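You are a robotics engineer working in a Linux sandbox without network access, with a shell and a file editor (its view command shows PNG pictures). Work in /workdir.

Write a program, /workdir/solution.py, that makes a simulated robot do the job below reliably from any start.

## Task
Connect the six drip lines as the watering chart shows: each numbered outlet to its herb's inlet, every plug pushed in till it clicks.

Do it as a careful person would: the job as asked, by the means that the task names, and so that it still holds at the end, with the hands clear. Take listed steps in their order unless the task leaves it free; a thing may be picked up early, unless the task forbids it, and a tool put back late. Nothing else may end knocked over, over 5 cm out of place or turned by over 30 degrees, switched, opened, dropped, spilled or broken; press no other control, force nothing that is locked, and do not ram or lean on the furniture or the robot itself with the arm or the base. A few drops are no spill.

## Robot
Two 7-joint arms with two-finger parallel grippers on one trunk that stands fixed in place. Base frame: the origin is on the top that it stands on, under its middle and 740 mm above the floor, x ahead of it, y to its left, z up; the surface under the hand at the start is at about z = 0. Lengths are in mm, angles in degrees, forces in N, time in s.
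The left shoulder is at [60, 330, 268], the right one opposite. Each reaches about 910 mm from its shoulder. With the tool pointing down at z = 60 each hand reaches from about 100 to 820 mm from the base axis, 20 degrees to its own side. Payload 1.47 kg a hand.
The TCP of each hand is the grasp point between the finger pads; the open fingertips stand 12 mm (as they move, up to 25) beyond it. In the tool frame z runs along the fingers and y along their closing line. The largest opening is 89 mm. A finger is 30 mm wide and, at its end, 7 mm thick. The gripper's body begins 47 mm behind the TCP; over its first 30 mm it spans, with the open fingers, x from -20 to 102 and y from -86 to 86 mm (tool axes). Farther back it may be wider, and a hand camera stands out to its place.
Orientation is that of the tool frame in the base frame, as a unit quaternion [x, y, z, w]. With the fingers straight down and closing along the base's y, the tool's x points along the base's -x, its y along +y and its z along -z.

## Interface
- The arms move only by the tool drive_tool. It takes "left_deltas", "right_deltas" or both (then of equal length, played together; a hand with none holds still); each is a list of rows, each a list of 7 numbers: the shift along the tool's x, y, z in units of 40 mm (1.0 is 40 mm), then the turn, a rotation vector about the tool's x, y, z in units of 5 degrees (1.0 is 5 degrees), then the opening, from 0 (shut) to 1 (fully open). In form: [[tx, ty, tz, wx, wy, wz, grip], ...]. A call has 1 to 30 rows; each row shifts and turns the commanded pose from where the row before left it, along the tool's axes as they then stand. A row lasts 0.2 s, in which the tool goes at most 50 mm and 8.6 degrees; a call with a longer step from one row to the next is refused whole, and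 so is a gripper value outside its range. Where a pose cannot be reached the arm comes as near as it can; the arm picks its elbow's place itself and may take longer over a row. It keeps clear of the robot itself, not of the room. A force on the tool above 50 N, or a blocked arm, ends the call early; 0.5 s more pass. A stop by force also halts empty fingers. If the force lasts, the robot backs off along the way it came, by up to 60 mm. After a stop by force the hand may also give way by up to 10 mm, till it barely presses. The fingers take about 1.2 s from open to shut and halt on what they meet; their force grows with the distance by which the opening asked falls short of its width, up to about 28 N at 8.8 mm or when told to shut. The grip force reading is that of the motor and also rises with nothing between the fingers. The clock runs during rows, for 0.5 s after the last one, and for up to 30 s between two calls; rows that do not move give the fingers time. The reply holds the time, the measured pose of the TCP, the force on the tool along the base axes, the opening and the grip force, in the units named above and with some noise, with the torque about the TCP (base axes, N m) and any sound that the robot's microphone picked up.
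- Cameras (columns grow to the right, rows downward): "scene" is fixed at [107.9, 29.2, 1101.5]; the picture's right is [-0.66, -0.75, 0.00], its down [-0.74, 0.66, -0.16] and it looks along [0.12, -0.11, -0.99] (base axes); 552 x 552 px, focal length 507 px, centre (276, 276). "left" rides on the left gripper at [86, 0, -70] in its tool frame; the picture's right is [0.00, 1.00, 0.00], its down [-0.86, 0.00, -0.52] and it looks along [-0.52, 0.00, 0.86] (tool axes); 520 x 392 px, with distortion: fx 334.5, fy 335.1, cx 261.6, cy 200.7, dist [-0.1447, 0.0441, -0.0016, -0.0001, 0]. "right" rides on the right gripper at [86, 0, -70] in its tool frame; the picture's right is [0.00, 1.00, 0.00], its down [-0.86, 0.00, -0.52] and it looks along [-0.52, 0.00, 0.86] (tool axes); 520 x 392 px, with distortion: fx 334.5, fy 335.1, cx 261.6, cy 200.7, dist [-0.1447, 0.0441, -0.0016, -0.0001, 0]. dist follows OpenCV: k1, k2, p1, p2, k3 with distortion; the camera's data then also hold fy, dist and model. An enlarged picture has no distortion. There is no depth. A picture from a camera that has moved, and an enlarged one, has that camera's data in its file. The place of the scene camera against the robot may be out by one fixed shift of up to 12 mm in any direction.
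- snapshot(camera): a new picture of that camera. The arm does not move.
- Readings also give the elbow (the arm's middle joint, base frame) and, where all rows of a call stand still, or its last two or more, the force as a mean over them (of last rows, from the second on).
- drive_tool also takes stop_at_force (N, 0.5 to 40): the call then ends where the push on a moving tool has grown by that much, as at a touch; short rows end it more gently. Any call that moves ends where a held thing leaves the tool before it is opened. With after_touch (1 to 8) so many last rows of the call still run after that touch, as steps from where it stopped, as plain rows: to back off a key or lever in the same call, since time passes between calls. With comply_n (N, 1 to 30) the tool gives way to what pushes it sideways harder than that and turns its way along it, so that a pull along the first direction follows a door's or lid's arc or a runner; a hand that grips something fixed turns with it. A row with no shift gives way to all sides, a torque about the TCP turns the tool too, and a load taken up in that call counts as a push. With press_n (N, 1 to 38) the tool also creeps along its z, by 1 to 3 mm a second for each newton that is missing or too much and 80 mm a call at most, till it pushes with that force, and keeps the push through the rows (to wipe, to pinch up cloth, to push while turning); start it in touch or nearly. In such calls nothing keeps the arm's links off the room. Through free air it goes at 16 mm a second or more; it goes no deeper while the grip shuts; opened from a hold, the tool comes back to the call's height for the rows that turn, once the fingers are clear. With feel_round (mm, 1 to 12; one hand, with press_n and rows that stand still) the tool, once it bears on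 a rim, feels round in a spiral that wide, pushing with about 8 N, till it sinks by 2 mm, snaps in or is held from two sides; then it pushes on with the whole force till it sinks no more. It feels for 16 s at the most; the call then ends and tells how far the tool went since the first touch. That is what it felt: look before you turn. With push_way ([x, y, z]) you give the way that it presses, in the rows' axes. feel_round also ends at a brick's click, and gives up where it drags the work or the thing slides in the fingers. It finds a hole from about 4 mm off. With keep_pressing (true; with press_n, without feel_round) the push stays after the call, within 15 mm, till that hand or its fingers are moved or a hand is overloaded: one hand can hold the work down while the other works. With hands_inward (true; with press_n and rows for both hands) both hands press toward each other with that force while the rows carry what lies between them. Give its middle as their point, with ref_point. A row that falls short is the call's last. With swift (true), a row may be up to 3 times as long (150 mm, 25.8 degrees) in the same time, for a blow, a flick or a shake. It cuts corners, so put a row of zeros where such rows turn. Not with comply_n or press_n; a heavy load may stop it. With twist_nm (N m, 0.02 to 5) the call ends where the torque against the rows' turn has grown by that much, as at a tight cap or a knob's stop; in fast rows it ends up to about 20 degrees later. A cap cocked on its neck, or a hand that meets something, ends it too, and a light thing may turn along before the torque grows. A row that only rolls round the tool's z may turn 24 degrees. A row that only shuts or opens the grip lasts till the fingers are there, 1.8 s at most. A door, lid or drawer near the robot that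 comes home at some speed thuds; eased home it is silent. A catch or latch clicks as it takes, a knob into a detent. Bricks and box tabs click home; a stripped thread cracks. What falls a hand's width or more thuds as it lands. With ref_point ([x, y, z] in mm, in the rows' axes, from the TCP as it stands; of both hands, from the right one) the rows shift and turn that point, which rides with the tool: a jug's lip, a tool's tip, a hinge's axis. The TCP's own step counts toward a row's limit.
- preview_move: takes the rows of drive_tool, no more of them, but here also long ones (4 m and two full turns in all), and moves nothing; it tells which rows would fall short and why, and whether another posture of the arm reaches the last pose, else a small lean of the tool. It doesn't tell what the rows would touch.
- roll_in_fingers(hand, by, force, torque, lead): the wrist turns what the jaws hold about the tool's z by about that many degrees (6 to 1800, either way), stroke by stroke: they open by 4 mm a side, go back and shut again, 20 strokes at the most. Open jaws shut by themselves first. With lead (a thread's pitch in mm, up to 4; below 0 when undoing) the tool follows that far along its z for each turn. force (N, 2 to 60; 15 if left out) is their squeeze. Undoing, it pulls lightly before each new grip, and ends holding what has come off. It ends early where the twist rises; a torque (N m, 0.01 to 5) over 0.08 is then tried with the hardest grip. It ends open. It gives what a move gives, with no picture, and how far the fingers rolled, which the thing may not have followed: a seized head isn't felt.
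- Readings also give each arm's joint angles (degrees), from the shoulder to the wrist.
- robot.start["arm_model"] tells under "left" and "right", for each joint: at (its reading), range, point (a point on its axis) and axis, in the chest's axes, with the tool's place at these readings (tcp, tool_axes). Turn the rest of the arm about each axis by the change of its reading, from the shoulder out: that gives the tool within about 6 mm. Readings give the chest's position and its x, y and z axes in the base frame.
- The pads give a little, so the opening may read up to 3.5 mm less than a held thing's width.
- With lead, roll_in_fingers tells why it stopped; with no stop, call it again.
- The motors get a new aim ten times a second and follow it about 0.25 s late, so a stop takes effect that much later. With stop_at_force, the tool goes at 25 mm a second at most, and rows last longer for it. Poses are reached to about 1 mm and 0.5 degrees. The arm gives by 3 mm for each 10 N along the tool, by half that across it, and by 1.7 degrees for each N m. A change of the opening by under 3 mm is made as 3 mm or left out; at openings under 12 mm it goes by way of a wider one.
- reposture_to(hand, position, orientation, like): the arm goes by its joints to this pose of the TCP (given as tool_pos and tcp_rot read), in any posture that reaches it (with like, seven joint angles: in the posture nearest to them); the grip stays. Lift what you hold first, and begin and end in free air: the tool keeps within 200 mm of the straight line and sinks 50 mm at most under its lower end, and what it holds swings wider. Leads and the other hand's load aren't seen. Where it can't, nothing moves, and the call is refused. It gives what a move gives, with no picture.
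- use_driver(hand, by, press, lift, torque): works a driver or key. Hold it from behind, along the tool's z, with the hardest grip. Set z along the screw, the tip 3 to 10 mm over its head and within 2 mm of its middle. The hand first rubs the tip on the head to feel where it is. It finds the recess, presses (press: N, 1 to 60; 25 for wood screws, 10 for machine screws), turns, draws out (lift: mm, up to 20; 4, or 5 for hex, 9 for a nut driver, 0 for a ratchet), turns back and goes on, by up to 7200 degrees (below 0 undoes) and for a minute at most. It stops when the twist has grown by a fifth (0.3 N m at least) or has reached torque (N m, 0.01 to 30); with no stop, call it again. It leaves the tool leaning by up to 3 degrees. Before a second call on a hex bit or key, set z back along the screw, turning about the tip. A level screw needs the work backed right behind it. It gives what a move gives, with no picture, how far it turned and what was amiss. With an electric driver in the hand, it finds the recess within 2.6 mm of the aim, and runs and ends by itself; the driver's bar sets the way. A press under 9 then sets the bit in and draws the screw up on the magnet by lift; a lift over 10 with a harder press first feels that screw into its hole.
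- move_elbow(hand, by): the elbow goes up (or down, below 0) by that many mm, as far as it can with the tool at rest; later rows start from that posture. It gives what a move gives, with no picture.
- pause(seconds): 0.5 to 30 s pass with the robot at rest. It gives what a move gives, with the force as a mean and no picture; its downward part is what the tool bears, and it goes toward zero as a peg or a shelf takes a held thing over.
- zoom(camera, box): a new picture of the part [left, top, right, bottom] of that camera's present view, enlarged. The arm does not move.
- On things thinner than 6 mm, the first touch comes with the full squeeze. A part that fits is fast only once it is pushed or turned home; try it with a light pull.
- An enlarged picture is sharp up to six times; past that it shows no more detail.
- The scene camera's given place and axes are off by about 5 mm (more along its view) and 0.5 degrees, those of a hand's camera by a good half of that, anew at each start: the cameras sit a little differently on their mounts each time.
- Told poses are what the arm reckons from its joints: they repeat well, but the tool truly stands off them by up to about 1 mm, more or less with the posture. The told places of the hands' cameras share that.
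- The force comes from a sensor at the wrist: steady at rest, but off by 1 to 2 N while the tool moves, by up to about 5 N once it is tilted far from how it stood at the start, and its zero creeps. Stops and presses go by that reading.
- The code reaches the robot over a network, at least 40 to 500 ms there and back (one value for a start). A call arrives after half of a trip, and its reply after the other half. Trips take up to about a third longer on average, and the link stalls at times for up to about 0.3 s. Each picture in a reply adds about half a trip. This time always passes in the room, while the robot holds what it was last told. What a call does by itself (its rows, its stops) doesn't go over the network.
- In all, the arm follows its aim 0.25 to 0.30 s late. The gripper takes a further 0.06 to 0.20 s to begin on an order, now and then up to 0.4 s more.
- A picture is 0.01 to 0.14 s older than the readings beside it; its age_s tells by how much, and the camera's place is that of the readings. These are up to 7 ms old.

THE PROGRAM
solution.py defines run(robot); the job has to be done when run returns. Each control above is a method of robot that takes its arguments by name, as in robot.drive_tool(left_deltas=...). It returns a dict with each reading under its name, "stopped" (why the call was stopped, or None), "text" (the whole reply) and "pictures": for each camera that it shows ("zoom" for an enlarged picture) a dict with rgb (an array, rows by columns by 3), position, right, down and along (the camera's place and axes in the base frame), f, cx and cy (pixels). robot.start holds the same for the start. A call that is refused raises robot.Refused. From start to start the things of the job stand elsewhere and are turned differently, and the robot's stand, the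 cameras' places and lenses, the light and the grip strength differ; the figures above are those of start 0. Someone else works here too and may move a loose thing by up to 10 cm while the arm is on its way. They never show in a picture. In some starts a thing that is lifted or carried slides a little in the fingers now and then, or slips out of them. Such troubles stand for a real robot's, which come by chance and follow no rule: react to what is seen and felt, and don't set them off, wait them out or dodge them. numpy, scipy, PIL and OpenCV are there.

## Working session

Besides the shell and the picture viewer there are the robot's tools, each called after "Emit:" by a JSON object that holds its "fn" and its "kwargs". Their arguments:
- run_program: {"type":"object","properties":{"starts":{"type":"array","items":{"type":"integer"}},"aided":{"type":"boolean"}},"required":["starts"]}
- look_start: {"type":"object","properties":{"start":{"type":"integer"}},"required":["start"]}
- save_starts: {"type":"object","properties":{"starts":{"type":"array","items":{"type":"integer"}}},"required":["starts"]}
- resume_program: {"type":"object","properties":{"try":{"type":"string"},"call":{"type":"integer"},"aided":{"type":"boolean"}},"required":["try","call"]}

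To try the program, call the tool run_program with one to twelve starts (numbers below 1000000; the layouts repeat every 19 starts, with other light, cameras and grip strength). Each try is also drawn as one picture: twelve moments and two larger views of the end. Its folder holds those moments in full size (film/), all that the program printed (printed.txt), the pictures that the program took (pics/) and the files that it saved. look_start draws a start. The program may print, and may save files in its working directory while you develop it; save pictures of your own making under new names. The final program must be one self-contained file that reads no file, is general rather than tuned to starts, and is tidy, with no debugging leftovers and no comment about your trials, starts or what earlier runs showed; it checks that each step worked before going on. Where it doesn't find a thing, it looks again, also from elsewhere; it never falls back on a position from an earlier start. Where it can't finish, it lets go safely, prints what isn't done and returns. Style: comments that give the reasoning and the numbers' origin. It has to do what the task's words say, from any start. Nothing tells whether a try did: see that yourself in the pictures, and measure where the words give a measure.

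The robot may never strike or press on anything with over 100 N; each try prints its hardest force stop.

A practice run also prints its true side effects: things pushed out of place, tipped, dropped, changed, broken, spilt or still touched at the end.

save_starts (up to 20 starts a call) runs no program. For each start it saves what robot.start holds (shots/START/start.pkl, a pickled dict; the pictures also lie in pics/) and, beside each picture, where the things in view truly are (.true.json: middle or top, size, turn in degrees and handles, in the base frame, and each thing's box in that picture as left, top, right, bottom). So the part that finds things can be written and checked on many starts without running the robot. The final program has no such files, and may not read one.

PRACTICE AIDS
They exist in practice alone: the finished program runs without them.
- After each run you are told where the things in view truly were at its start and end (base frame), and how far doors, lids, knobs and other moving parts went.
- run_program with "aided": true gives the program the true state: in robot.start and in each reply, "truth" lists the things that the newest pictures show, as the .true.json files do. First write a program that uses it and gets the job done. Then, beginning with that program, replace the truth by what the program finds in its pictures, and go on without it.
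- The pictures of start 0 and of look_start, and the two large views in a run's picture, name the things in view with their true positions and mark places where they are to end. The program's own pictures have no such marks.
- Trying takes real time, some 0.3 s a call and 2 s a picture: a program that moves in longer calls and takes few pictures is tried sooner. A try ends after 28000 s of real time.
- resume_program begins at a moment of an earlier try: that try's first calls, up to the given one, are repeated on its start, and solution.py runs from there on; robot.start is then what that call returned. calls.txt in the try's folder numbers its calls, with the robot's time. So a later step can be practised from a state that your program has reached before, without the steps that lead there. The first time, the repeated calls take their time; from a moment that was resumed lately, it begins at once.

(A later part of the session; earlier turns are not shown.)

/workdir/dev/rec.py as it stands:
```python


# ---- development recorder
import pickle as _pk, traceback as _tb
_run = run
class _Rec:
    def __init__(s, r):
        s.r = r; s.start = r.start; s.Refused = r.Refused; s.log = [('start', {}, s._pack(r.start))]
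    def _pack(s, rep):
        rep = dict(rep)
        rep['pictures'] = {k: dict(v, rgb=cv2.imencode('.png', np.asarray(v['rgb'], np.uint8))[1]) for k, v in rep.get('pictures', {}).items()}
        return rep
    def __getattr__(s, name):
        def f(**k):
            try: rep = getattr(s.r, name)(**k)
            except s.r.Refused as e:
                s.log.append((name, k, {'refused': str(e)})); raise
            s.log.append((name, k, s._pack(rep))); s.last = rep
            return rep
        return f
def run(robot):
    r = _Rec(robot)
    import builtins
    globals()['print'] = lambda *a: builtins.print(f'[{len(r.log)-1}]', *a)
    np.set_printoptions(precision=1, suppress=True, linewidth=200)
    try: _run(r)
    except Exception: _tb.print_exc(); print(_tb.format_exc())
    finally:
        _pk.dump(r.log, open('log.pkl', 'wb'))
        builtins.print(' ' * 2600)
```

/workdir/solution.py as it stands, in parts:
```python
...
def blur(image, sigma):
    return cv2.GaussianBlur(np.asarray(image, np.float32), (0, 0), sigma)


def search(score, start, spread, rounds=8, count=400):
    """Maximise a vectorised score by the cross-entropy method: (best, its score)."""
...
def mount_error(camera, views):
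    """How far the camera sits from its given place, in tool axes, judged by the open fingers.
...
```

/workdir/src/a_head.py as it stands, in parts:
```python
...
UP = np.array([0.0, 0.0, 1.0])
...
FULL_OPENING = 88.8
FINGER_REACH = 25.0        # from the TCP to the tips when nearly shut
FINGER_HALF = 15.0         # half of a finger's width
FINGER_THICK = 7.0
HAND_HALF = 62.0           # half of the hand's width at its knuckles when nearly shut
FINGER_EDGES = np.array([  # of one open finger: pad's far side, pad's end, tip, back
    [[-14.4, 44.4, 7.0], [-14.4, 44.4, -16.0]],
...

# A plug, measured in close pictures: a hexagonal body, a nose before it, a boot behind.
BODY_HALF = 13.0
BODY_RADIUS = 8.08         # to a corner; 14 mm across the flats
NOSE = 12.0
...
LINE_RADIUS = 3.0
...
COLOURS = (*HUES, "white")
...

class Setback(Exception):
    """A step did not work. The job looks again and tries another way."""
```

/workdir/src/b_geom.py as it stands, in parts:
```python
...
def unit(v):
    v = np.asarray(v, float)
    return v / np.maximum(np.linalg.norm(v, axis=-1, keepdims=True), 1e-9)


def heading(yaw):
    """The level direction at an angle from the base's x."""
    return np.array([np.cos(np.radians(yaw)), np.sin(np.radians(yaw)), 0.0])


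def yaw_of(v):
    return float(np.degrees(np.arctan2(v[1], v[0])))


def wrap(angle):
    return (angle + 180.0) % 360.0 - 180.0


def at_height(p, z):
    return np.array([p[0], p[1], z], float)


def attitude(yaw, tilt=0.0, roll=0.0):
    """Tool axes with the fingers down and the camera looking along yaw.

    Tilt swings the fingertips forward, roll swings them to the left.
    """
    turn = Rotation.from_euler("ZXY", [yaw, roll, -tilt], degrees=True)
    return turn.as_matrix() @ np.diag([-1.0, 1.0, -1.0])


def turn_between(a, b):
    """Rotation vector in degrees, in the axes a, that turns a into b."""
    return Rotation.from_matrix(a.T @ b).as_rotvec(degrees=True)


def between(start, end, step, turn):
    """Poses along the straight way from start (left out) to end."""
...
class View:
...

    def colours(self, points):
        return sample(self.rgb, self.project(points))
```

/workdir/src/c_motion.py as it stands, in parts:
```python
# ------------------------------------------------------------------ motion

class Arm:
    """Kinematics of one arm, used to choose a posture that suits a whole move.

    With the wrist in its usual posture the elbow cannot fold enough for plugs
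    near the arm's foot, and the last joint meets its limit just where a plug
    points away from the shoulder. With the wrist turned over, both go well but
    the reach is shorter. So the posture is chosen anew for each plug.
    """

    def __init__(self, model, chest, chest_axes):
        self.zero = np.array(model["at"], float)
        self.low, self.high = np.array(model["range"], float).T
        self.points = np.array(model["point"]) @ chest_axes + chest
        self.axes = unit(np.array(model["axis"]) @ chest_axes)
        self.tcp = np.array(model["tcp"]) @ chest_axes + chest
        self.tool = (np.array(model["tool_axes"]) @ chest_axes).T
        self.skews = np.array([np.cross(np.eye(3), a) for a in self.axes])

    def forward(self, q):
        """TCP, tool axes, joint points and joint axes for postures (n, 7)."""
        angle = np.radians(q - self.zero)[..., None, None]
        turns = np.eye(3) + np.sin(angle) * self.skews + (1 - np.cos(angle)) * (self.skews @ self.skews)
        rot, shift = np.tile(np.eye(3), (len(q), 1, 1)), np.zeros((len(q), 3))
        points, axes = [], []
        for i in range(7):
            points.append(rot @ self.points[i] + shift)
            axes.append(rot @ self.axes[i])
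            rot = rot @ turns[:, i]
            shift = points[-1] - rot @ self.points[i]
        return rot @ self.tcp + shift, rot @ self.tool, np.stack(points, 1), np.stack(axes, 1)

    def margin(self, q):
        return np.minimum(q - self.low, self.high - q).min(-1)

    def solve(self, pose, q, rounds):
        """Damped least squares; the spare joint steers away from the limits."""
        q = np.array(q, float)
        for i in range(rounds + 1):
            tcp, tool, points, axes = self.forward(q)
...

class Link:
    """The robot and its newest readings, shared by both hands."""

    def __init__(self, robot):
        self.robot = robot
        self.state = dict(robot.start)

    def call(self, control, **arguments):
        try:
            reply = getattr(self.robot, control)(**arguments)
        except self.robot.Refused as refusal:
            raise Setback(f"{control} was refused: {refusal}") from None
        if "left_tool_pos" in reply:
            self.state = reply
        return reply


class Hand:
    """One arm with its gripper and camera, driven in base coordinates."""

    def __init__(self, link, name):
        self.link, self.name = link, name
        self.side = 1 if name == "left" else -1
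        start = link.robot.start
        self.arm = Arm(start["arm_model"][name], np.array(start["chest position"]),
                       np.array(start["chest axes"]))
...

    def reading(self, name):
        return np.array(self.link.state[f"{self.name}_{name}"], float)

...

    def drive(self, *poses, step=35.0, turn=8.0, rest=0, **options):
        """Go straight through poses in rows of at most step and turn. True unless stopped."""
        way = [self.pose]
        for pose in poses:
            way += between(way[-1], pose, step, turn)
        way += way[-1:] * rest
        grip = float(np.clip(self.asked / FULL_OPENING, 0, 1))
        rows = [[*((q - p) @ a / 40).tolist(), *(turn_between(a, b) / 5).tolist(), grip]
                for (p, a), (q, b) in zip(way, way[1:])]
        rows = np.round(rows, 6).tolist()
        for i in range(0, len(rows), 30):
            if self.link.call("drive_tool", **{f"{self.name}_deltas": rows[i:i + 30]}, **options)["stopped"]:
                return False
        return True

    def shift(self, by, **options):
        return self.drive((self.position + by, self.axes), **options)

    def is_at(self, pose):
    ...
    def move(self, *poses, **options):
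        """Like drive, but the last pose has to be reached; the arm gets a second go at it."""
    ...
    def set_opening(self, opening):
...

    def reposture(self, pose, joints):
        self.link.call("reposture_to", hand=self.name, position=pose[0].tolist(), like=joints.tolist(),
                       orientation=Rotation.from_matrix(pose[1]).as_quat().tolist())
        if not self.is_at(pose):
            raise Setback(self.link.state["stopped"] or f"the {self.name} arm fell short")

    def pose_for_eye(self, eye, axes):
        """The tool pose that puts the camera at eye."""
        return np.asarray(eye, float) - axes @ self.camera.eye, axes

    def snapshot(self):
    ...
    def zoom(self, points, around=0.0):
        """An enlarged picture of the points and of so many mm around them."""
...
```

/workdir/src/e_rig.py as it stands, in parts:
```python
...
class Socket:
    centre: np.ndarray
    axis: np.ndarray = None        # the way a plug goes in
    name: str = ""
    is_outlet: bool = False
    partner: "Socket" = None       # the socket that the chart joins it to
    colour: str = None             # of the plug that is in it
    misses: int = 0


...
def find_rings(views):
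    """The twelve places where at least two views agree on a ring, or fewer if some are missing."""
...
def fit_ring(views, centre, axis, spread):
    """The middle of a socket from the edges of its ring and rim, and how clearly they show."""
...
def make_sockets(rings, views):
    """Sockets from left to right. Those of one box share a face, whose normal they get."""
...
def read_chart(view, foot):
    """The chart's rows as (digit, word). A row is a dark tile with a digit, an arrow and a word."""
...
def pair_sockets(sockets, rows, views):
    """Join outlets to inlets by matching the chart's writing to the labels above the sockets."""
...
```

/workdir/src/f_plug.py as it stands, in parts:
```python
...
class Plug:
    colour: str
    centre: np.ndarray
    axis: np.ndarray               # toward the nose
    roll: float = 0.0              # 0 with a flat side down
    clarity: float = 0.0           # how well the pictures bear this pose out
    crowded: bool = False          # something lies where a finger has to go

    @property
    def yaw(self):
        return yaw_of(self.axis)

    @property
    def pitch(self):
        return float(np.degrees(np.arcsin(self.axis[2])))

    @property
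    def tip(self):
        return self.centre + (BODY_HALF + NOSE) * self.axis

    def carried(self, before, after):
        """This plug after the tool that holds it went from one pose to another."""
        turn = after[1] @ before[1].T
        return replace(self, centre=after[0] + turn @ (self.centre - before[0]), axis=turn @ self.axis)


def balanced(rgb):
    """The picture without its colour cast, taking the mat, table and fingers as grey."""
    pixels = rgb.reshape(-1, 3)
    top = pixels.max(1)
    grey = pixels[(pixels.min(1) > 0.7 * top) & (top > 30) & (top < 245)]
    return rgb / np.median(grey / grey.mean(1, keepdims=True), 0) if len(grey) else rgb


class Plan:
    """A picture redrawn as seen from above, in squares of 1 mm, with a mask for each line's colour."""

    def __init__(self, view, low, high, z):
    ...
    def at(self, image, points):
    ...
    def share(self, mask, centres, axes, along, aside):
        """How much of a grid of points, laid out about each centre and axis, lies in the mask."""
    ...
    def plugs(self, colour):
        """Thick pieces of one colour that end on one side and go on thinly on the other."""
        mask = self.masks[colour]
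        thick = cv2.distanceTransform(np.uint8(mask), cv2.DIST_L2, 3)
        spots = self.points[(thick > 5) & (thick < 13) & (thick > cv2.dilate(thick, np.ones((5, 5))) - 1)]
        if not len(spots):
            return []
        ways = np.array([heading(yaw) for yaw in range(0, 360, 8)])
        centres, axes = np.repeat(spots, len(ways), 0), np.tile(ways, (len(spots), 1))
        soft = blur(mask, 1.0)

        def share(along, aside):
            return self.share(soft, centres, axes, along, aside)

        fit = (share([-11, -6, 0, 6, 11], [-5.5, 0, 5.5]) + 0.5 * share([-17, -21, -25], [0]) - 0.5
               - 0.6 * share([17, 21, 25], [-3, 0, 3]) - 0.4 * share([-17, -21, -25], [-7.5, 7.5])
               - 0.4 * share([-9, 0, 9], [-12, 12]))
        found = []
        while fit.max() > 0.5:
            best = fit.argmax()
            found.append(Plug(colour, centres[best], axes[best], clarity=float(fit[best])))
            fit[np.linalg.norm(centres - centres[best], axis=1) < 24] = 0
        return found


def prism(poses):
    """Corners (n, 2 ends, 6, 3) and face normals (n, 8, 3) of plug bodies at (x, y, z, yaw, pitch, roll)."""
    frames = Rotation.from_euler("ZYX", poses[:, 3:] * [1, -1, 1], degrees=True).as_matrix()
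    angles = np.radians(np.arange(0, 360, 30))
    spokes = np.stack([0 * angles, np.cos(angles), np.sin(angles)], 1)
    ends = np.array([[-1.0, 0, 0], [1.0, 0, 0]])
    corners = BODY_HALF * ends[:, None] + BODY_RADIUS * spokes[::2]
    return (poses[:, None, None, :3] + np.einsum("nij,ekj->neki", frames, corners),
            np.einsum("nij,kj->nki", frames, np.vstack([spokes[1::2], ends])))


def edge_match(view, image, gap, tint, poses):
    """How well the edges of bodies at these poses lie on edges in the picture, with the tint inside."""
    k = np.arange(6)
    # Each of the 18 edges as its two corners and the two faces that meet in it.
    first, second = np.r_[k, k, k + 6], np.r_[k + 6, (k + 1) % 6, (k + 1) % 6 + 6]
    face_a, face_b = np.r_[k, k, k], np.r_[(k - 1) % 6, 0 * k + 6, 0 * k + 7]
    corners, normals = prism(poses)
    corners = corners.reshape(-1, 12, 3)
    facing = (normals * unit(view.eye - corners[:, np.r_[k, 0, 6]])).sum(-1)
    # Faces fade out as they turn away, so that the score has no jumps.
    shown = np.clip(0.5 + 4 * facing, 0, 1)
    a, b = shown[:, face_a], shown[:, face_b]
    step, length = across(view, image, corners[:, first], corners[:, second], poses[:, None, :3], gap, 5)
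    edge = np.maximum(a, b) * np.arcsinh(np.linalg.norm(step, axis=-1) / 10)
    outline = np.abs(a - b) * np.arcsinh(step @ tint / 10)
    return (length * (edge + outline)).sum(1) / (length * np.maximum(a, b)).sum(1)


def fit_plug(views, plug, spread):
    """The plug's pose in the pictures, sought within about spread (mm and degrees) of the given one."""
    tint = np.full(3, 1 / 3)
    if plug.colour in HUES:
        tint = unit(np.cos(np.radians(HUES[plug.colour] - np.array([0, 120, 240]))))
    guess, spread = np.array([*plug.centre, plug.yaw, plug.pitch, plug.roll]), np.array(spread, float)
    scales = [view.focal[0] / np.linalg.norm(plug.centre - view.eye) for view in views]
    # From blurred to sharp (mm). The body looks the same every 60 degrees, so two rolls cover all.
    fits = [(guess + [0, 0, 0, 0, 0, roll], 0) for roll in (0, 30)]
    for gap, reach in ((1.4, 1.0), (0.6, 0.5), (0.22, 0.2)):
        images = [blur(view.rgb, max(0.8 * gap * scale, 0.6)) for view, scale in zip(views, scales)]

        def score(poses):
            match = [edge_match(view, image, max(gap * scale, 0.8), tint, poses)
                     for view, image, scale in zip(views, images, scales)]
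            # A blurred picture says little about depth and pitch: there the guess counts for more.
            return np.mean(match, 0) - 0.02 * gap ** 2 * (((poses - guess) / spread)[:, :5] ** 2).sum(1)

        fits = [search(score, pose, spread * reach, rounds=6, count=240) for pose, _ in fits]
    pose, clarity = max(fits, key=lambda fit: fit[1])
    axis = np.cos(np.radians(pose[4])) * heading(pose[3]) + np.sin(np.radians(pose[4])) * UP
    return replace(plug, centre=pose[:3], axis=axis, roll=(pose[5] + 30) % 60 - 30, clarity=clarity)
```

```bash
cd /workdir && python3 - <<'E'
s=open('/workdir/src/c_motion.py').read()
link=s[s.index("class Link:"):s.index("class Hand:")]
rest=s[s.index("    def reading(self"):]
head='''# ------------------------------------------------------------------ motion

class Link:
    """The robot, its newest readings and what it has heard, shared by both hands."""

    def __init__(self, robot):
        self.robot = robot
        self.state = dict(robot.start)
        self.sounds = ""

    def call(self, control, **arguments):
        try:
            reply = getattr(self.robot, control)(**arguments)
        except self.robot.Refused as refusal:
            raise Setback(f"{control} was refused: {refusal}") from None
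        if "left_tool_pos" in reply:
            self.state = reply
        self.sounds += str(reply.get("heard") or "")
        if reply.get('heard'): print('heard', reply['heard'])  #DBG
        return reply


class Hand:
    """One arm with its gripper and camera, driven in base coordinates.

    With the wrist in its usual posture the elbow cannot bend enough for plugs
    near the arm's foot. With the wrist folded under it can, but the reach is
    shorter. So the posture is chosen anew for each plug.
    """

    def __init__(self, link, name):
        self.link, self.name = link, name
        self.side = 1 if name == "left" else -1
        start = link.robot.start
        self.model = start["arm_model"][name]
        self.chest = np.array(start["chest position"]), np.array(start["chest axes"]).T
        self.foot = at_height(self.chest[0] + self.chest[1] @ self.model["point"][0], 0)
        self.parking = self.foot + [220, 170 * self.side, 300], attitude(90 * self.side)
        self.asked = self.opening
        self.mount_error = np.zeros(3)
        # The camera's model in the tool's frame, to aim pictures before they are taken.
        self.camera = self.snapshot()
        position, axes = self.pose
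        self.camera.eye = (self.camera.eye - position) @ axes
        self.camera.axes = axes.T @ self.camera.axes

'''
old=rest[rest.index("    def drive(self"):rest.index("    def shift(self")]
new='''    @property
    def folded(self):
        return bool(abs(self.joints[4]) > 90 and self.joints[5] < 0)

    def rows(self, way):
        grip = float(np.clip(self.asked / FULL_OPENING, 0, 1))
        return [np.round([*((q - p) @ a / 40), *(turn_between(a, b) / 5), grip], 6).tolist()
                for (p, a), (q, b) in zip(way, way[1:])]

    def drive(self, *poses, step=35.0, turn=8.0, rest=0, **options):
        """Go straight through poses in rows of at most step and turn. True unless stopped."""
        way = [self.pose]
        for pose in poses:
            way += between(way[-1], pose, step, turn)
        rows = self.rows(way + way[-1:] * rest)
        for i in range(0, len(rows), 30):
            if self.link.call("drive_tool", **{f"{self.name}_deltas": rows[i:i + 30]}, **options)["stopped"]:
                return False
        return True

    def reaches(self, *poses):
        way = [self.pose]
        for pose in poses:
            way += self.sweep(way[-1], pose)
        reply = self.link.call("preview_move", **{f"{self.name}_deltas": self.rows(way)})
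        if "fall short" in reply["text"]: print(reply["text"], self.joints)  #DBG
        return "fall short" not in reply["text"]

'''
rest=rest.replace(old,new)
old=rest[rest.index("    def reposture(self"):rest.index("    def pose_for_eye")]
new='''    def bearing(self, pose, folded, last_joint=-35.0):
        """The tool's yaw, counted within half a turn of where it is with the last joint at that angle.

        Turning from one such bearing to another never runs that joint into its
        stop. With the joint at 0 the camera looks toward the arm's foot, or
        about away from it if the wrist is folded.
        """
        middle = yaw_of(pose[0] - self.foot) + self.side * (last_joint + (30 if folded else 180))
        return middle + wrap(yaw_of(pose[1][:, 1]) - 90 - middle)

    def sweep(self, start, goal, *last_joint):
        """Poses that lead from start to goal, turning the way round that the wrist allows."""
        angle = self.bearing(goal, self.folded) - self.bearing(start, self.folded, *last_joint)
        parts = int(abs(angle) // 150) + 1
        return [(start[0] + (goal[0] - start[0]) * t, about_z(angle * t) @ start[1])
                for t in np.arange(1, parts) / parts] + [goal]

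    def effort(self, path, folded):
        """A cost for working along the path in one posture; infinite if it is out of reach."""
        wrists = np.array([position - WRIST * axes[:, 2] for position, axes in path])
        spans = np.linalg.norm((wrists - self.foot)[:, :2], axis=1)
        near, far = REACH[folded]
        if spans.min() < near or spans.max() > far:
            return np.inf
        turning = np.abs(np.diff([self.bearing(pose, folded) for pose in path])).sum()
        return turning / 90 + spans.max() / 150 + (folded != self.folded)

    def travel(self, goal):
        """Bring the empty hand to a pose by way of the free lane between the arms' feet and the rig."""
        if self.is_at(goal):
            return
        here, axes = self.pose
        height = max(LANE_HEIGHT, min(here[2], goal[0][2]))
        enter, leave = (np.array([self.foot[0] + LANE, here[1] + t * (goal[0][1] - here[1]), height])
                        for t in (0.15, 0.85))
        self.move((at_height(here, max(here[2], 100)), axes), (enter, axes),
                  *self.sweep((enter, axes), (leave, goal[1]), self.joints[6]), goal, step=45.0)

    def pose_at(self, joints):
        position, axes = np.array(self.model["tcp"]), np.array(self.model["tool_axes"]).T
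        for i in reversed(range(7)):
            turn = Rotation.from_rotvec(unit(self.model["axis"][i]) * (joints[i] - self.model["at"][i]), True)
            position = turn.apply(position - self.model["point"][i]) + self.model["point"][i]
            axes = turn.as_matrix() @ axes
        return self.chest[0] + self.chest[1] @ position, self.chest[1] @ axes

    def fold(self, folded):
        """Change the wrist's posture, high up and off to the side, where the swinging hand meets nothing."""
        if folded == self.folded:
            return
        self.travel(self.parking)
        for pose, joints in ((self.pose_at(HALF_FOLDED), HALF_FOLDED), (self.parking, PARKED[folded])):
            self.link.call("reposture_to", hand=self.name, position=pose[0].tolist(), like=joints,
                           orientation=Rotation.from_matrix(pose[1]).as_quat().tolist())
            if not self.is_at(pose):
                raise Setback(f"the {self.name} wrist did not turn over")
        print('folded', self.name, self.joints)  #DBG

'''
rest=rest.replace(old,new)
open('/workdir/src/c_motion.py','w').write(head+rest)

s=open('/workdir/src/b_geom.py').read()
s=s.replace('''def attitude(''','''def about_z(angle):
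    return Rotation.from_euler("z", angle, degrees=True).as_matrix()


def attitude(''')
open('/workdir/src/b_geom.py','w').write(s)

s=open('/workdir/src/a_head.py').read()
old=s[s.index("FINGER_HALF"):s.index("FINGER_EDGES")]
new='''HAND_CORNERS = np.array([  # what stands out when nearly shut: tips, knuckles, camera, a box in front
    [x, y * side, z] for side in (1, -1) for x, y, z in
    ((-15, 17, 25), (15, 17, 25), (-20, 62, -50), (20, 62, -50), (110, 25, -60), (-55, 15, -77))])
'''
s=s.replace(old,new)
s=s.replace('''# A plug, measured''','''# The arms (from their joint model). The keys tell whether the wrist is folded under.
WRIST = 247.0              # from the TCP back to the wrist
REACH = {False: (208, 715), True: (120, 555)}      # of the wrist from the arm's foot, hand low
PARKED = {False: [-38, -40, 0, 139, 0, 81, -128], True: [-105, -25, 54, 118, -158, -77, 30]}
HALF_FOLDED = [-35, -45, 0, 135, -80, 0, -45]      # wrist straight, hand level and 600 mm up
LANE, LANE_HEIGHT = 240.0, 200.0                   # hands travel so far before the feet and so high

# A plug, measured''')
s=s.replace('''

class Setback''','''
# How a plug is held. The hand leans back, or the box on its front would meet the plants
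# before the plug is home. The body then stands 6 mm proud of the fingers, whose heels touch the mat.
TILT = 10.0
GRIP_BACK, GRIP_UP = 12.0, 20.2                    # from the body's middle to the TCP
GRIP_OPENING = 21.0                                # 2.4 mm of play on each side
MAT = 2.0                                          # the mat's thickness
LYING = MAT + 7.0                                  # height of a lying plug's axis


class Setback''')
open('/workdir/src/a_head.py','w').write(s)

s=open('/workdir/src/f_plug.py').read()
s=s.replace('''        found = []
        while fit.max() > 0.5:
            best = fit.argmax()
            found.append(Plug(colour, centres[best], axes[best], clarity=float(fit[best])))
            fit[np.linalg.norm(centres - centres[best], axis=1) < 24] = 0
        return found
''','''        found = []
        while fit.max() > 0.5:
            best = fit.argmax()
            found.append(Plug(colour, centres[best], axes[best], clarity=float(fit[best])))
            fit[np.linalg.norm(centres - centres[best], axis=1) < 24] = 0
        return found

    def crowding(self, plug):
        """How much of the ground under the worse of the two fingers is taken."""
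        own, along = self.masks[plug.colour], np.arange(-22, 5, 1.5)
        centre, axis = self.view.onto(plug.centre, self.z), heading(plug.yaw)
        return float(max(self.share(self.taken - own, centre, axis, along, side * np.arange(10.5, 16))[0]
                         + self.share(own, centre, axis, along, side * np.arange(14, 17))[0]
                         for side in (1, -1)))

    def holds_on_line(self, colour, start, nearest, farthest):
        """Where the fingers fit round a line, so far along it from start: (place, way to start), nearest first."""
        own = self.masks[colour]
        # Widened, so that the line can be followed under those that cross it.
        line = cv2.dilate(own, disc(5))
        reached = line * (np.linalg.norm(self.points[..., :2] - start[:2], axis=-1) < 6)
        distance = np.zeros_like(own)
        for _ in range(0, farthest + 20, 3):
            distance += 3 * (reached == 0)
            reached = line * cv2.dilate(reached, disc(3))
        spots = self.points[(blur(own, 1.5) > 0.85) & (distance >= nearest) & (distance <= farthest)]
        if not len(spots):
            return []
        ways = np.array([heading(yaw) for yaw in range(0, 180, 6)])
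        centres, axes = np.repeat(spots, len(ways), 0), np.tile(ways, (len(spots), 1))
        along = np.arange(-15, 16, 3)
        straight = self.share(blur(own, 1.5), centres, axes, along, [-1.5, 1.5])
        blocked = self.share(self.taken, centres, axes, along, [-12, -9.5, -7, 7, 9.5, 12])
        axes *= np.where(self.at(distance, centres + 9 * axes) > self.at(distance, centres - 9 * axes), -1, 1)[:, None]
        cost = self.at(distance, centres) / 200 - straight + 10 * blocked
        return [(centres[i], axes[i]) for i in np.argsort(cost) if straight[i] > 0.7 and blocked[i] < 0.03]
''')
s=s.replace('''def balanced(rgb)''','''def disc(radius):
    return cv2.getStructuringElement(cv2.MORPH_ELLIPSE, (2 * radius + 1, 2 * radius + 1))


def balanced(rgb)''')
s=s.replace("np.arcsinh(step @ tint / 10)","np.arcsinh(np.maximum(step @ tint, 0) / 10)")
old=s[s.index("    # From blurred to sharp"):s.index("    pose, clarity = max(fits")]
new='''    # The body looks the same every 60 degrees, so two rolls cover all where the roll is open.
    fits = [(guess + [0, 0, 0, 0, 0, roll], 0) for roll in (0, 30) if roll < 3 * spread[5]]
    # From blurred to sharp (mm).
    for gap, reach in ((1.4, 1.0), (0.6, 0.5), (0.22, 0.2)):
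        images = [blur(view.rgb, max(0.8 * gap * scale, 0.6)) for view, scale in zip(views, scales)]

        def score(poses):
            match = [edge_match(view, image, max(gap * scale, 0.8), tint, poses)
                     for view, image, scale in zip(views, images, scales)]
            off = np.abs(poses - guess) / spread
            # A blurred picture says little about depth and pitch: there the guess counts for more.
            return np.mean(match, 0) - 0.02 * gap ** 2 * (off[:, :5] ** 2).sum(1) - np.maximum(off - 3, 0).sum(1)

        fits = [search(score, pose, spread * reach, rounds=6, count=240) for pose, _ in fits]
        if reach == 1.0:
            fits.append((guess, 0))    # in case that the blurred picture misled
'''
s=s.replace(old,new).replace('    crowded: bool = False          # something lies where a finger has to go\n','')
open('/workdir/src/f_plug.py','w').write(s)

s=open('/workdir/src/b_geom.py').read()
s=s.replace('''    def colours(self''','''    def onto(self, point, z):
        """Where the line of sight through a point meets the height z."""
        return self.eye + (point - self.eye) * (z - self.eye[2]) / (point[2] - self.eye[2])

    def colours(self''')
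open('/workdir/src/b_geom.py','w').write(s)
E
cat > src/g_work.py <<'E'
# ----------------------------------------------------------- handling one plug

def grip_pose(centre, yaw, pitch=0.0):
    """The tool pose that holds a plug with its body's middle there."""
    local = (GRIP_BACK * heading(0) - GRIP_UP * UP) @ attitude(0, TILT)
    axes = attitude(yaw, TILT + pitch)
    return centre - axes @ local, axes


def raised(pose, by):
    return pose[0] + by * UP, pose[1]


def look_pose(hand, point, yaw):
    """The camera nearly above a point and clear of the fingers, so that the ground on both sides shows."""
    return hand.pose_for_eye(point - 60 * heading(yaw) + 170 * UP, attitude(yaw, 3))


def examine(hand, plug):
    """Find a plug again from close by: (plug, plan of its surroundings). It may have been moved meanwhile."""
    view = hand.zoom(plug.centre, 55)
    plan = Plan(view, plug.centre - 70, plug.centre + 70, LYING)
    found = [p for p in plan.plugs(plug.colour) if np.linalg.norm(p.centre - plug.centre) < 30]
    if not found:
        raise Setback(f"the {plug.colour} plug is not where it was seen")
    return fit_plug([view], max(found, key=lambda p: p.clarity), [2, 2, 3, 5, 5, 12]), plan


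def pick(hand, plug, above):
    """Take a lying plug by its body and lift it."""
    # A second, lower view gives the height: the plug may be lying on another line.
    hand.move(raised(grip_pose(plug.centre, plug.yaw), 32))
    plug = fit_plug([above, hand.zoom(plug.centre, 28)], plug, [2, 2, 3, 3, 5, 12])
    print('pick', plug.centre, 'yaw %.1f pitch %.1f roll %.1f clarity %.2f' % (plug.yaw, plug.pitch, plug.roll, plug.clarity), hand.joints)  #DBG
    if plug.clarity < 1.8:
        raise Setback(f"the {plug.colour} plug does not show clearly")
    grip = grip_pose(plug.centre, plug.yaw, np.clip(plug.pitch, -20, 5))
    hand.move(raised(grip, 18), step=10)
    hand.drive(raised(grip, -1), step=3, stop_at_force=3)
    short = hand.position[2] - grip[0][2]
    print('short %.1f' % short, hand.position - grip[0], hand.force)  #DBG
    # The pads have to reach below the body's widest edge, or it squirts out from under them.
    if short > 2.5:
        raise Setback(f"a finger came down on something beside the {plug.colour} plug")
    hand.set_opening(0)
    hold = Hold(hand, plug)
    hold.carry(raised(hand.pose, CARRY - plug.centre[2]))
    return hold


class Hold:
    """A plug in a hand."""

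    def __init__(self, hand, plug):
        self.hand, self.pose = hand, hand.pose
        position, axes = self.pose
        # Closing, the pads centre the plug and turn it along themselves.
        flatten = np.eye(3) - np.outer(axes[:, 1], axes[:, 1])
        self.seen = replace(plug, centre=position + flatten @ (plug.centre - position),
                            axis=unit(flatten @ plug.axis))
        self.check()

    @property
    def plug(self):
        return self.seen.carried(self.pose, self.hand.pose)

    def check(self):
        # The body is 14 to 16.2 mm wide, as it is turned.
        if not 12.5 < self.hand.opening < 17.5:
            raise Setback(f"the {self.seen.colour} plug is not in the fingers")

    def pose_for(self, centre, yaw):
        """The tool pose that holds the plug level, with its middle there."""
        position, axes = self.pose
        along = self.seen.axis @ axes
        wanted = attitude(yaw, np.degrees(np.arctan2(along[2], -along[0])))
        return centre - wanted @ ((self.seen.centre - position) @ axes), wanted

    def facing(self, hole, axis, depth):
        """The tool pose with the plug's nose so deep in a hole (below 0: before it)."""
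        return self.pose_for(hole + (depth - NOSE - BODY_HALF) * axis, yaw_of(axis))

    def carry(self, *poses, **options):
        self.hand.move(*poses, step=20, turn=6, **options)
        self.check()

    def measure(self, view):
        """See how the plug lies in the fingers by now."""
        before = self.plug
        # The opening tells the roll but for its sign; the pads give by 0.25 mm.
        roll = np.degrees(np.arccos(np.clip((self.hand.opening + 0.25) / (2 * BODY_RADIUS), 0.866, 1)))
        guess = replace(before, roll=30.0 if roll > 20 else 0.0)
        self.seen, self.pose = fit_plug([view], guess, [3, 0.4, 2, 0.7, 6, 5]), self.hand.pose
        p = self.seen; print('in hand', p.centre - before.centre, 'tip', p.tip - before.tip, 'yaw %.1f pitch %.1f roll %.1f clarity %.2f opening %.1f' % (p.yaw - before.yaw, p.pitch - before.pitch, p.roll, p.clarity, self.hand.opening))  #DBG
        return np.linalg.norm(self.seen.tip - before.tip)

    def depth(self, hole, axis):
        return float((self.plug.tip - hole) @ axis)

    def ease(self, rest):
        """Give way till the hand feels no more than it did at rest, so that nothing springs."""
        for _ in range(6):
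            load = self.hand.force - rest
            if np.linalg.norm(load) < 2:
                break
            self.hand.shift(load * GIVE, step=5)

    def enter(self, hole, axis):
        """Put the nose into the hole as far as the catch, feeling for the hole if it lands on the rim."""
        hand = self.hand
        self.carry(self.facing(hole, axis, -4))
        hand.drive(self.facing(hole, axis, 4.5), step=2, stop_at_force=2.5)
        print('entered %.1f' % self.depth(hole, axis), self.plug.tip - hole, hand.force, bool(hand.link.state['stopped']))  #DBG
        if self.depth(hole, axis) < 2.8:
            hand.drive(rest=2, press_n=10, feel_round=4, push_way=(axis @ hand.axes).tolist())
            print('felt %.1f' % self.depth(hole, axis), self.plug.tip - hole, hand.force, hand.link.state['stopped'])  #DBG
        return self.depth(hole, axis) >= 2.8

    def push_home(self, hole, axis, rest):
        """Push harder step by step till the plug clicks."""
        hand = self.hand
        axes = self.facing(hole, axis, 0)[1]
        for _ in range(16):
            load = hand.force - rest
            push = -load @ axis
            print('   push %.1f' % self.depth(hole, axis), load, turn_between(axes, hand.axes))  #DBG
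            # Beyond the nose's length the plug is only sliding back through the fingers.
            if "snap" in hand.link.sounds or push > HARDEST_PUSH or self.depth(hole, axis) > NOSE + 3.5:
                break
            # Under load the arm bends sideways too; steer so that the push stays straight.
            if not hand.drive((hand.position + 2.5 * axis + (load + push * axis) * GIVE, axes), step=2):
                break
        return "snap" in hand.link.sounds

    def insert(self, socket):
        """Aim by a picture of both plug and socket, and push the plug in. True if it clicked."""
        hand, axis = self.hand, socket.axis
        for _ in range(3):
            self.carry(self.facing(socket.centre, axis, -STAND_OFF))
            view = hand.zoom([self.plug.centre - BODY_HALF * axis, socket.centre], 13)
            if self.measure(view) < 2.5:
                break
        hole, clarity = fit_ring([view], socket.centre, axis, 0.8)
        print('ring', hole - socket.centre, 'clarity %.2f' % clarity, hand.joints)  #DBG
        if np.linalg.norm(hole - socket.centre) > 4:
            hole = socket.centre
        rest = hand.force
        hand.link.sounds = ""
        clicked = self.enter(hole, axis) and self.push_home(hole, axis, rest)
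        self.ease(rest)
        print('clicked', clicked, 'depth %.1f' % self.depth(hole, axis), self.plug.tip - hole, hand.force - rest)  #DBG
        if not clicked:
            hand.shift(-(STAND_OFF + self.depth(hole, axis)) * axis, step=4)
        return clicked


def let_go(hand, opening=GRIP_OPENING):
    """Open just enough to pass the neighbours, and rise clear."""
    hand.set_opening(opening)
    hand.shift(-50 * hand.axes[:, 2], step=15)


def is_seated(socket, view):
    """Whether the picture shows the socket's plug with its body against the face."""
    plug = fit_plug([view], Plug(socket.colour, socket.seat, socket.axis), [2.5, 0.7, 0.7, 1, 1, 12])
    print('seated?', socket.name, socket.colour, plug.centre - socket.seat, 'clarity %.2f' % plug.clarity)  #DBG
    return plug.clarity > 1.5 and abs((plug.centre - socket.seat) @ socket.axis) < 3.5


E
cat > src/h_job.py <<'E'
# --------------------------------------------------------------- the whole job

@dataclass
class Step:
    cost: float
    plug: Plug
    socket: Socket = None          # None: the plug first has to be pulled to where it can be taken
    hand: Hand = None
    folded: bool = False


class Job:
    def __init__(self, robot):
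        self.link = Link(robot)
        self.hands = {1: Hand(self.link, "left"), -1: Hand(self.link, "right")}
        self.sockets = []
        self.middle = None         # of the outlets
        self.plans = {}            # the newest plan of each side
        self.loose = {1: [], -1: []}
        self.failed = []           # steps that went wrong

    def use(self, side):
        """A hand to work with. One arm works at a time; the other waits off to its side."""
        other = self.hands[-side]
        other.travel(other.parking)
        return self.hands[side]

    def side_of(self, point):
        return 1 if point[1] > self.middle[1] else -1

    def is_clear(self, pose):
        """Whether the hand keeps off the boxes' faces and, above them, off the plants 23 mm farther back."""
        x, _, z = (pose[0] + HAND_CORNERS @ pose[1].T - self.middle).T
        return bool((x < np.where(z > 70, 21, -1.5)).all())

    # ---- looking

    def survey(self, stagger):
        """Find the sockets along the whole front, and read from the chart which belong together."""
        views = []
        for side in (-1, 1):
            hand = self.use(side)
            hand.asked, hand.mount_error = FULL_OPENING, np.zeros(3)
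            own = []
            # 155 mm apart, so that each socket is in two pictures at least.
            for y in (535, 380, 225, 70):
                pose = hand.pose_for_eye([240 - stagger, side * (y - stagger), 230], attitude(0, 22))
                (hand.move if own else hand.travel)(pose)
                own.append(hand.snapshot())
            hand.mount_error = mount_error(hand.camera, own)
            print('mount', hand.mount_error)  #DBG
            for view in own:
                view.eye += hand.axes @ hand.mount_error
            views += own
        sockets = make_sockets(find_rings(views), views)
        if not any(socket.is_outlet for socket in sockets):
            raise Setback("no outlets were found")
        self.middle = np.mean([socket.centre for socket in sockets if socket.is_outlet], 0)
        # The chart stands on the back of the outlets' box.
        hand.travel(hand.pose_for_eye(self.middle + [-250, stagger, 330], attitude(0, 40)))
        pair_sockets(sockets, read_chart(hand.snapshot(), self.middle + [95, 0, 55]), views)
        self.sockets = sockets
        for s in sockets: print(s.name, s.centre, '%.1f' % yaw_of(s.axis), s.partner.name)  #DBG

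    def look_over(self, side, back=0.0):
        """Find the loose plugs on one side of the outlets, looking from so much farther back."""
        hand = self.use(side)
        hand.asked = GRIP_OPENING
        centre = at_height(self.middle + [-150 - back, side * (200 + back), 0], LYING)
        # The camera keeps to the inside of the arm's foot and looks outward from there.
        eye = np.array([135.0, np.clip(centre[1], -190, 190), 370.0])
        roll = np.degrees(np.arctan2(centre[1] - eye[1], eye[2]))
        hand.travel(hand.pose_for_eye(eye, attitude(0, -back / 8, roll)))
        half = np.array([160, 265, 0])
        view = hand.zoom([centre + half * [i, j, 0] for i in (1, -1) for j in (1, -1)])
        plan = self.plans[side] = Plan(view, centre - half - 30, centre + half + 30, LYING)
        self.loose[side] = [plug for colour in COLOURS for plug in plan.plugs(colour)
                            if plug.centre[0] < self.middle[0] - 6
                            and side * (plug.centre[1] - self.middle[1]) > -15
                            and np.linalg.norm(plug.centre - hand.foot) > 95]
        print('loose', side, [(p.colour, int(p.centre[0]), int(p.centre[1]), round(p.yaw), round(p.clarity, 2), round(plan.crowding(p), 2)) for p in self.loose[side]])  #DBG

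    def inspect(self):
        """Look at every plug that was put in, and strike off those that are not home any more."""
        for i in range(0, len(self.sockets), 3):
            group = [socket for socket in self.sockets[i:i + 3] if socket.colour]
            if group:
                seats = np.array([socket.seat for socket in group])
                hand = self.use(self.side_of(seats[0]))
                hand.asked = FULL_OPENING
                hand.fold(False)
                hand.travel(hand.pose_for_eye(seats.mean(0) + [-140, 0, 175], attitude(0, TILT)))
                view = hand.zoom(seats, 35)
                for socket in group:
                    if not is_seated(socket, view):
                        socket.colour = None

    # ---- choosing

    def sockets_for(self, plug):
        """The sockets that this plug may go to, each with a cost that sets the order of the work.

        The lines lie staggered. First the ends that stick out go to outlets,
        which bares the other ends. A left end takes the left socket of its pair,
        so no line has to be turned round. Far outlets come first, as the lines
        taken last lie at the arm's foot, and a folded wrist does not reach far.
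        """
        used = [socket for socket in self.sockets if socket.colour == plug.colour]
        if used:
            return [(10, socket.partner) for socket in used if not socket.partner.colour]
        side, outer = self.side_of(plug.centre), True
        others = [other for other in self.loose[1] + self.loose[-1]
                  if other.colour == plug.colour and np.linalg.norm(other.centre - plug.centre) > 30]
        if others:
            other = max(others, key=lambda p: p.clarity)
            side = np.sign(plug.centre[1] - other.centre[1])
            outer = side == self.side_of((plug.centre + other.centre) / 2)
        return [(14 * (not outer) + 8 * (not s.is_outlet) + side * (s.centre[1] - self.middle[1]) / 400, s)
                for s in self.sockets
                if not s.colour and not s.partner.colour and side * (s.centre[1] - s.partner.centre[1]) > 0]

    def steps_for(self, plug, plan):
        failed = [step for step in self.failed
                  if step.plug.colour == plug.colour and np.linalg.norm(step.plug.centre - plug.centre) < 12]
        # The line nearest to the sockets goes first: then each later one comes to lie on top.
        cost = (-plug.centre[0] / 40 + 30 * (plan.crowding(plug) > CROWDED) + 12 * len(failed)
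                + 200 * max(0.75 - plug.clarity, 0))
        grip = grip_pose(plug.centre, plug.yaw)
        for order, socket in self.sockets_for(plug):
            yield Step(cost + order + 40, plug)
            if not self.is_clear(grip):
                continue
            for hand, folded in itertools.product(self.hands.values(), (False, True)):
                # A folded wrist stands 130 mm out beyond the hand, where the tallest plant may be.
                if folded and plug.centre[0] > self.middle[0] - 130:
                    continue
                effort = hand.effort([grip, grip_pose(socket.seat, yaw_of(socket.axis))], folded)
                again = sum(step.hand is hand and step.folded == folded for step in failed)
                yield Step(cost + order + effort / 10 + 5 * again + 10 * len(failed), plug, socket, hand, folded)

    def choose(self):
        """The best next step, by a fresh look at its side; None if no plug that is wanted can be found."""
        fresh = set()
        while True:
            steps = [(step, side) for side in self.plans for plug in self.loose[side]
                     for step in self.steps_for(plug, self.plans[side])]
            step, side = min(steps, key=lambda item: item[0].cost, default=(None, 0))
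            # A poor step is taken only when both sides are known to offer no better.
            wanted = {side} if step and step.cost < 15 and len(self.plans) == 2 else {1, -1}
            if wanted <= fresh:
                return step
            side = min(wanted - fresh, key=lambda s: self.hands[s].is_at(self.hands[s].parking))
            self.look_over(side)
            fresh.add(side)

    def free_spot(self, plug, yaw, pulled=None):
        """The nearest place in easy reach where the plug would lie with room round it."""
        plan = self.plans[self.side_of(plug.centre)]
        spots = plan.points[::4, ::4][plan.seen[::4, ::4]]
        spots = spots[(spots[:, 0] > self.middle[0] - 240) & (spots[:, 0] < self.middle[0] - 90)]
        shifts = (spots - plug.centre) * [1, 1, 0]
        others = plan.taken - plan.masks[plug.colour]
        cost = (np.linalg.norm(shifts, axis=1) / 100 + 10 * (np.linalg.norm(shifts, axis=1) < 20)
                + 30 * plan.share(others, spots, heading(yaw), np.arange(-36, 29, 4), np.arange(-24, 25, 4)))
        if pulled is not None:
            cost += 2 * np.maximum(0.7 - unit(shifts) @ pulled, 0)
        for spot in spots[np.argsort(cost)]:
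            if self.is_clear(grip_pose(spot + 15 * heading(0), yaw)):
                return spot
        raise Setback("there is no free place on the mat")

    # ---- doing

    def pull_free(self, plug):
        """Take the line as near to its plug as the fingers fit, and bring the plug to a free place."""
        plan = self.plans[self.side_of(plug.centre)]

        def pinch(place, way):
            return at_height(place, MAT + FINGER_REACH), attitude(yaw_of(way))

        for place, way in plan.holds_on_line(plug.colour, plug.centre, 36, 200):
            efforts = [(hand.effort([pinch(place, way)], folded), hand.side, folded)
                       for hand in self.hands.values() for folded in (False, True)
                       if not (folded and place[0] > self.middle[0] - 130)]
            effort, side, folded = min(efforts)
            if effort < np.inf and self.is_clear(pinch(place + 5 * heading(0), way)):
                break
        else:
            raise Setback(f"the fingers fit nowhere round the {plug.colour} line")
        hand = self.use(side)
        hand.asked = LINE_OPENING
        hand.fold(folded)
        hand.travel(look_pose(hand, place, yaw_of(way)))
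        close = Plan(hand.zoom(place, 55), place - 60, place + 60, MAT + LINE_RADIUS)
        holds = close.holds_on_line(plug.colour, place, 0, 30)
        if not holds:
            raise Setback(f"the fingers do not fit round the {plug.colour} line")
        place, way = holds[0][0], holds[0][1] * np.sign(holds[0][1] @ way)
        grip = pinch(place, way)
        hand.move(raised(grip, 22))
        hand.drive(raised(grip, -2.5), step=3, stop_at_force=3)
        hand.set_opening(LINE_RADIUS)
        print('pinched', place, hand.position, hand.opening)  #DBG
        if not 1.3 * LINE_RADIUS < hand.opening < 2.5 * LINE_RADIUS:
            raise Setback(f"the {plug.colour} line is not in the fingers")
        # A short end is stiff and goes where the hand goes; a long one can only be pulled.
        far = np.linalg.norm(place - plug.centre) > 65
        shift = at_height(self.free_spot(plug, plug.yaw, -way if far else None) - plug.centre, 0)
        print('shift', shift)  #DBG
        goal = hand.position + shift, hand.axes
        hand.drive(raised(hand.pose, 25), raised(goal, 25), raised(goal, 4), step=10, stop_at_force=5)
        let_go(hand, LINE_OPENING)

    def connect(self, step):
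        hand, socket = self.use(step.hand.side), step.socket
        hand.asked = GRIP_OPENING
        hand.fold(step.folded)
        hand.travel(look_pose(hand, step.plug.centre, step.plug.yaw))
        plug, plan = examine(hand, step.plug)
        print('close', plug.centre, 'yaw %.1f pitch %.1f roll %.1f clarity %.2f crowding %.2f' % (plug.yaw, plug.pitch, plug.roll, plug.clarity, plan.crowding(plug)))  #DBG
        grip = grip_pose(plug.centre, plug.yaw)
        if plan.crowding(plug) > CROWDED or not self.is_clear(grip):
            return self.pull_free(plug)
        # The plug is turned on its way to a place before the socket where the hand has room.
        staging = at_height(socket.seat - 90 * socket.axis, CARRY), yaw_of(socket.axis)
        if not hand.reaches(grip, raised(grip, CARRY), grip_pose(*staging), grip_pose(socket.centre, staging[1])):
            raise Setback(f"the {hand.name} arm cannot bring the {plug.colour} plug to its socket")
        hold = pick(hand, plug, plan.view)
        try:
            # A line that is plugged in at its other end must not be tugged: 5 N may pull a plug out.
            guard = {"stop_at_force": 4} if socket.partner.colour else {}
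            hold.carry(*hand.sweep(hand.pose, hold.pose_for(*staging)), **guard)
            if not any(hold.insert(socket) for _ in range(3)):
                raise Setback(f"the {plug.colour} plug did not click into {socket.name}")
        except Setback:
            self.lay_down(hold)
            raise
        socket.colour = plug.colour
        let_go(hand)
        if not is_seated(socket, hand.zoom(socket.seat, 30)):
            socket.colour = None
            raise Setback(f"the {plug.colour} plug did not stay in {socket.name}")

    def lay_down(self, hold):
        """Put a plug back on the mat, so that it can be taken afresh."""
        hold.check()
        plug, hand = hold.plug, hold.hand
        pose = hold.pose_for(self.free_spot(plug, plug.yaw), plug.yaw)
        hand.drive(raised(pose, 35), step=10, stop_at_force=5)
        hand.drive((at_height(hand.position, pose[0][2]), hand.axes), step=4, stop_at_force=3)

    def recover(self):
        """After a setback: hands open and up, whatever they were doing."""
        for hand in self.hands.values():
            if hand.position[2] < 110:
                let_go(hand, max(hand.opening + 5, GRIP_OPENING) if hand.asked < 10 else hand.asked)

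    def work(self):
        for hand in self.hands.values():
            # The hands may start above the plants: up first, then back.
            x, y, z = hand.position
            hand.move((np.array([x, y, max(z, 300)]), hand.axes),
                      (np.array([min(x, hand.foot[0] + LANE + 40), y, 320]), hand.axes))
        for stagger in (0, 30, -20):
            try:
                self.survey(stagger)
                break
            except Setback as setback:
                print(f"Looking again: {setback}.")
        for _ in range(4 * len(self.sockets)):
            step = None
            try:
                if all(socket.colour for socket in self.sockets) or "pop" in self.link.sounds:
                    self.link.sounds = ""
                    self.inspect()
                    if all(socket.colour for socket in self.sockets):
                        return
                step = self.choose()
                if not step:
                    return
                print('STEP t=%.0f' % self.link.state['time'], '%.1f' % step.cost, step.plug.colour, step.plug.centre, step.socket and (step.socket.name, step.hand.name, step.folded))  #DBG
                if step.socket:
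                    self.connect(step)
                else:
                    self.pull_free(step.plug)
            except Setback as setback:
                print(f"Trying again: {setback}.")
                self.failed += [step] if step else []
                self.recover()


def run(robot):
    job = Job(robot)
    try:
        job.work()
        for hand in job.hands.values():
            hand.travel(hand.parking)
    except Setback as setback:
        print(f"Stopped: {setback}.")
    empty = [socket.name for socket in job.sockets if not socket.colour]
    if not job.sockets:
        print("Not done: the sockets or the chart could not be made out, so no line is connected.")
    elif empty:
        print(f"Not done: no plug is in {', '.join(empty)}.")
    else:
        print("All six lines are connected as the chart shows.")
E
python3 - <<'E'
s=open('/workdir/src/a_head.py').read()
s=s.replace('''

class Setback''','''CARRY = 62.0                                       # and of a carried one: above the seated plugs
LINE_OPENING = 13.0
CROWDED = 0.06                                     # share of the ground under a finger that may be taken

# Plugging in.
STAND_OFF = 14.0           # from here the camera sees the whole ring above the nose
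HARDEST_PUSH = 40.0        # N; plugs take up to about 35, and the arm stops at 50
GIVE = np.array([0.5, 0.3, 0.3])                   # mm per N that the arm yields, along the base's axes


class Setback''')
open('/workdir/src/a_head.py','w').write(s)
s=open('/workdir/src/e_rig.py').read()
s=s.replace('''    misses: int = 0
''','''
    @property
    def seat(self):
        """The middle of a plug's body when it is home."""
        return self.centre - BODY_HALF * self.axis
''')
open('/workdir/src/e_rig.py','w').write(s)
s=open('/workdir/src/h_job.py').read()
s=s.replace("                self.recover()\n","                self.recover()\n                self.n = getattr(self, 'n', 0) + 1  #DBG\n                if self.n > MAXFAIL: return  #DBG\n")
open('/workdir/src/h_job.py','w').write(s)
E
echo "MAXFAIL = 3" >> dev/rec.py; sed -i 's/2600)MAXFAIL/2600)\nMAXFAIL/' dev/rec.py; tail -3 dev/rec.py
cat src/*.py dev/rec.py > solution.py; python3 -m pyflakes solution.py 2>&1 | head; python3 -c "import solution"
```

```text
        _pk.dump(r.log, open('log.pkl', 'wb'))
        builtins.print(' ' * 2600)
MAXFAIL = 3
python3.13: No module named pyflakes
```

Emit:
{"fn": "run_program", "kwargs": {"starts": [6]}}

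```text
start 6: the program ran to its end; ended at 113 s after 55 calls; force stops 0; side effects: none; picture: runs/012_start6/film.png
truly, at the start (base frame, mm): red drip line middle [205.0, 5.0, 5.0]; red plug middle [205.0, 312.0, 9.0], turned -113.0 degrees; red plug middle [205.0, -302.0, 9.0], turned -46.0 degrees; blue drip line middle [228.0, 92.0, 5.0]; blue plug middle [236.0, 399.0, 9.0], turned -141.0 degrees; blue plug middle [220.0, -215.0, 9.0], turned -97.0 degrees; yellow drip line middle [266.0, -12.0, 5.0]; yellow plug middle [279.0, 295.0, 9.0], turned -43.0 degrees; yellow plug middle [254.0, -319.0, 9.0], turned -112.0 degrees; green drip line middle [301.0, 66.0, 5.0]; green plug middle [306.0, 373.0, 9.0], turned -77.0 degrees; green plug middle [296.0, -241.0, 9.0], turned -79.0 degrees; orange drip line middle [330.0, -5.0, 5.0]; orange plug middle [321.0, 302.0, 9.0], turned -39.0 degrees; orange plug middle [340.0, -312.0, 9.0], turned -108.0 degrees; white drip line middle [359.0, 62.0, 5.0]
truly, at the end (base frame, mm): red drip line middle [205.0, 5.0, 5.0]; red plug middle [205.0, 312.0, 9.0], turned -113.0 degrees; red plug middle [205.0, -302.0, 9.0], turned -46.0 degrees; blue drip line middle [228.0, 92.0, 5.0]; blue plug middle [236.0, 399.0, 9.0], turned -141.0 degrees; blue plug middle [220.0, -215.0, 9.0], turned -97.0 degrees; yellow drip line middle [266.0, -12.0, 5.0]; yellow plug middle [279.0, 295.0, 9.0], turned -43.0 degrees; yellow plug middle [254.0, -319.0, 9.0], turned -112.0 degrees; green drip line middle [301.0, 66.0, 5.0]; green plug middle [306.0, 373.0, 9.0], turned -77.0 degrees; green plug middle [296.0, -241.0, 9.0], turned -79.0 degrees; orange drip line middle [330.0, -5.0, 5.0]; orange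 plug middle [321.0, 302.0, 9.0], turned -39.0 degrees; orange plug middle [340.0, -312.0, 9.0], turned -108.0 degrees; white drip line middle [359.0, 62.0, 5.0]
```

```bash
cd /workdir && cut -c1-330 runs/012_start6/printed.txt | grep -v "^ *$"
```

```text
[13] mount [-0.3  2.3  2.6]
[23] Looking again: the left arm fell short.
[34] Looking again: the right arm fell short.
[43] mount [-0.3  2.3  2.6]
[53] Looking again: the left arm fell short.
[55] Not done: the sockets or the chart could not be made out, so no line is connected.
```

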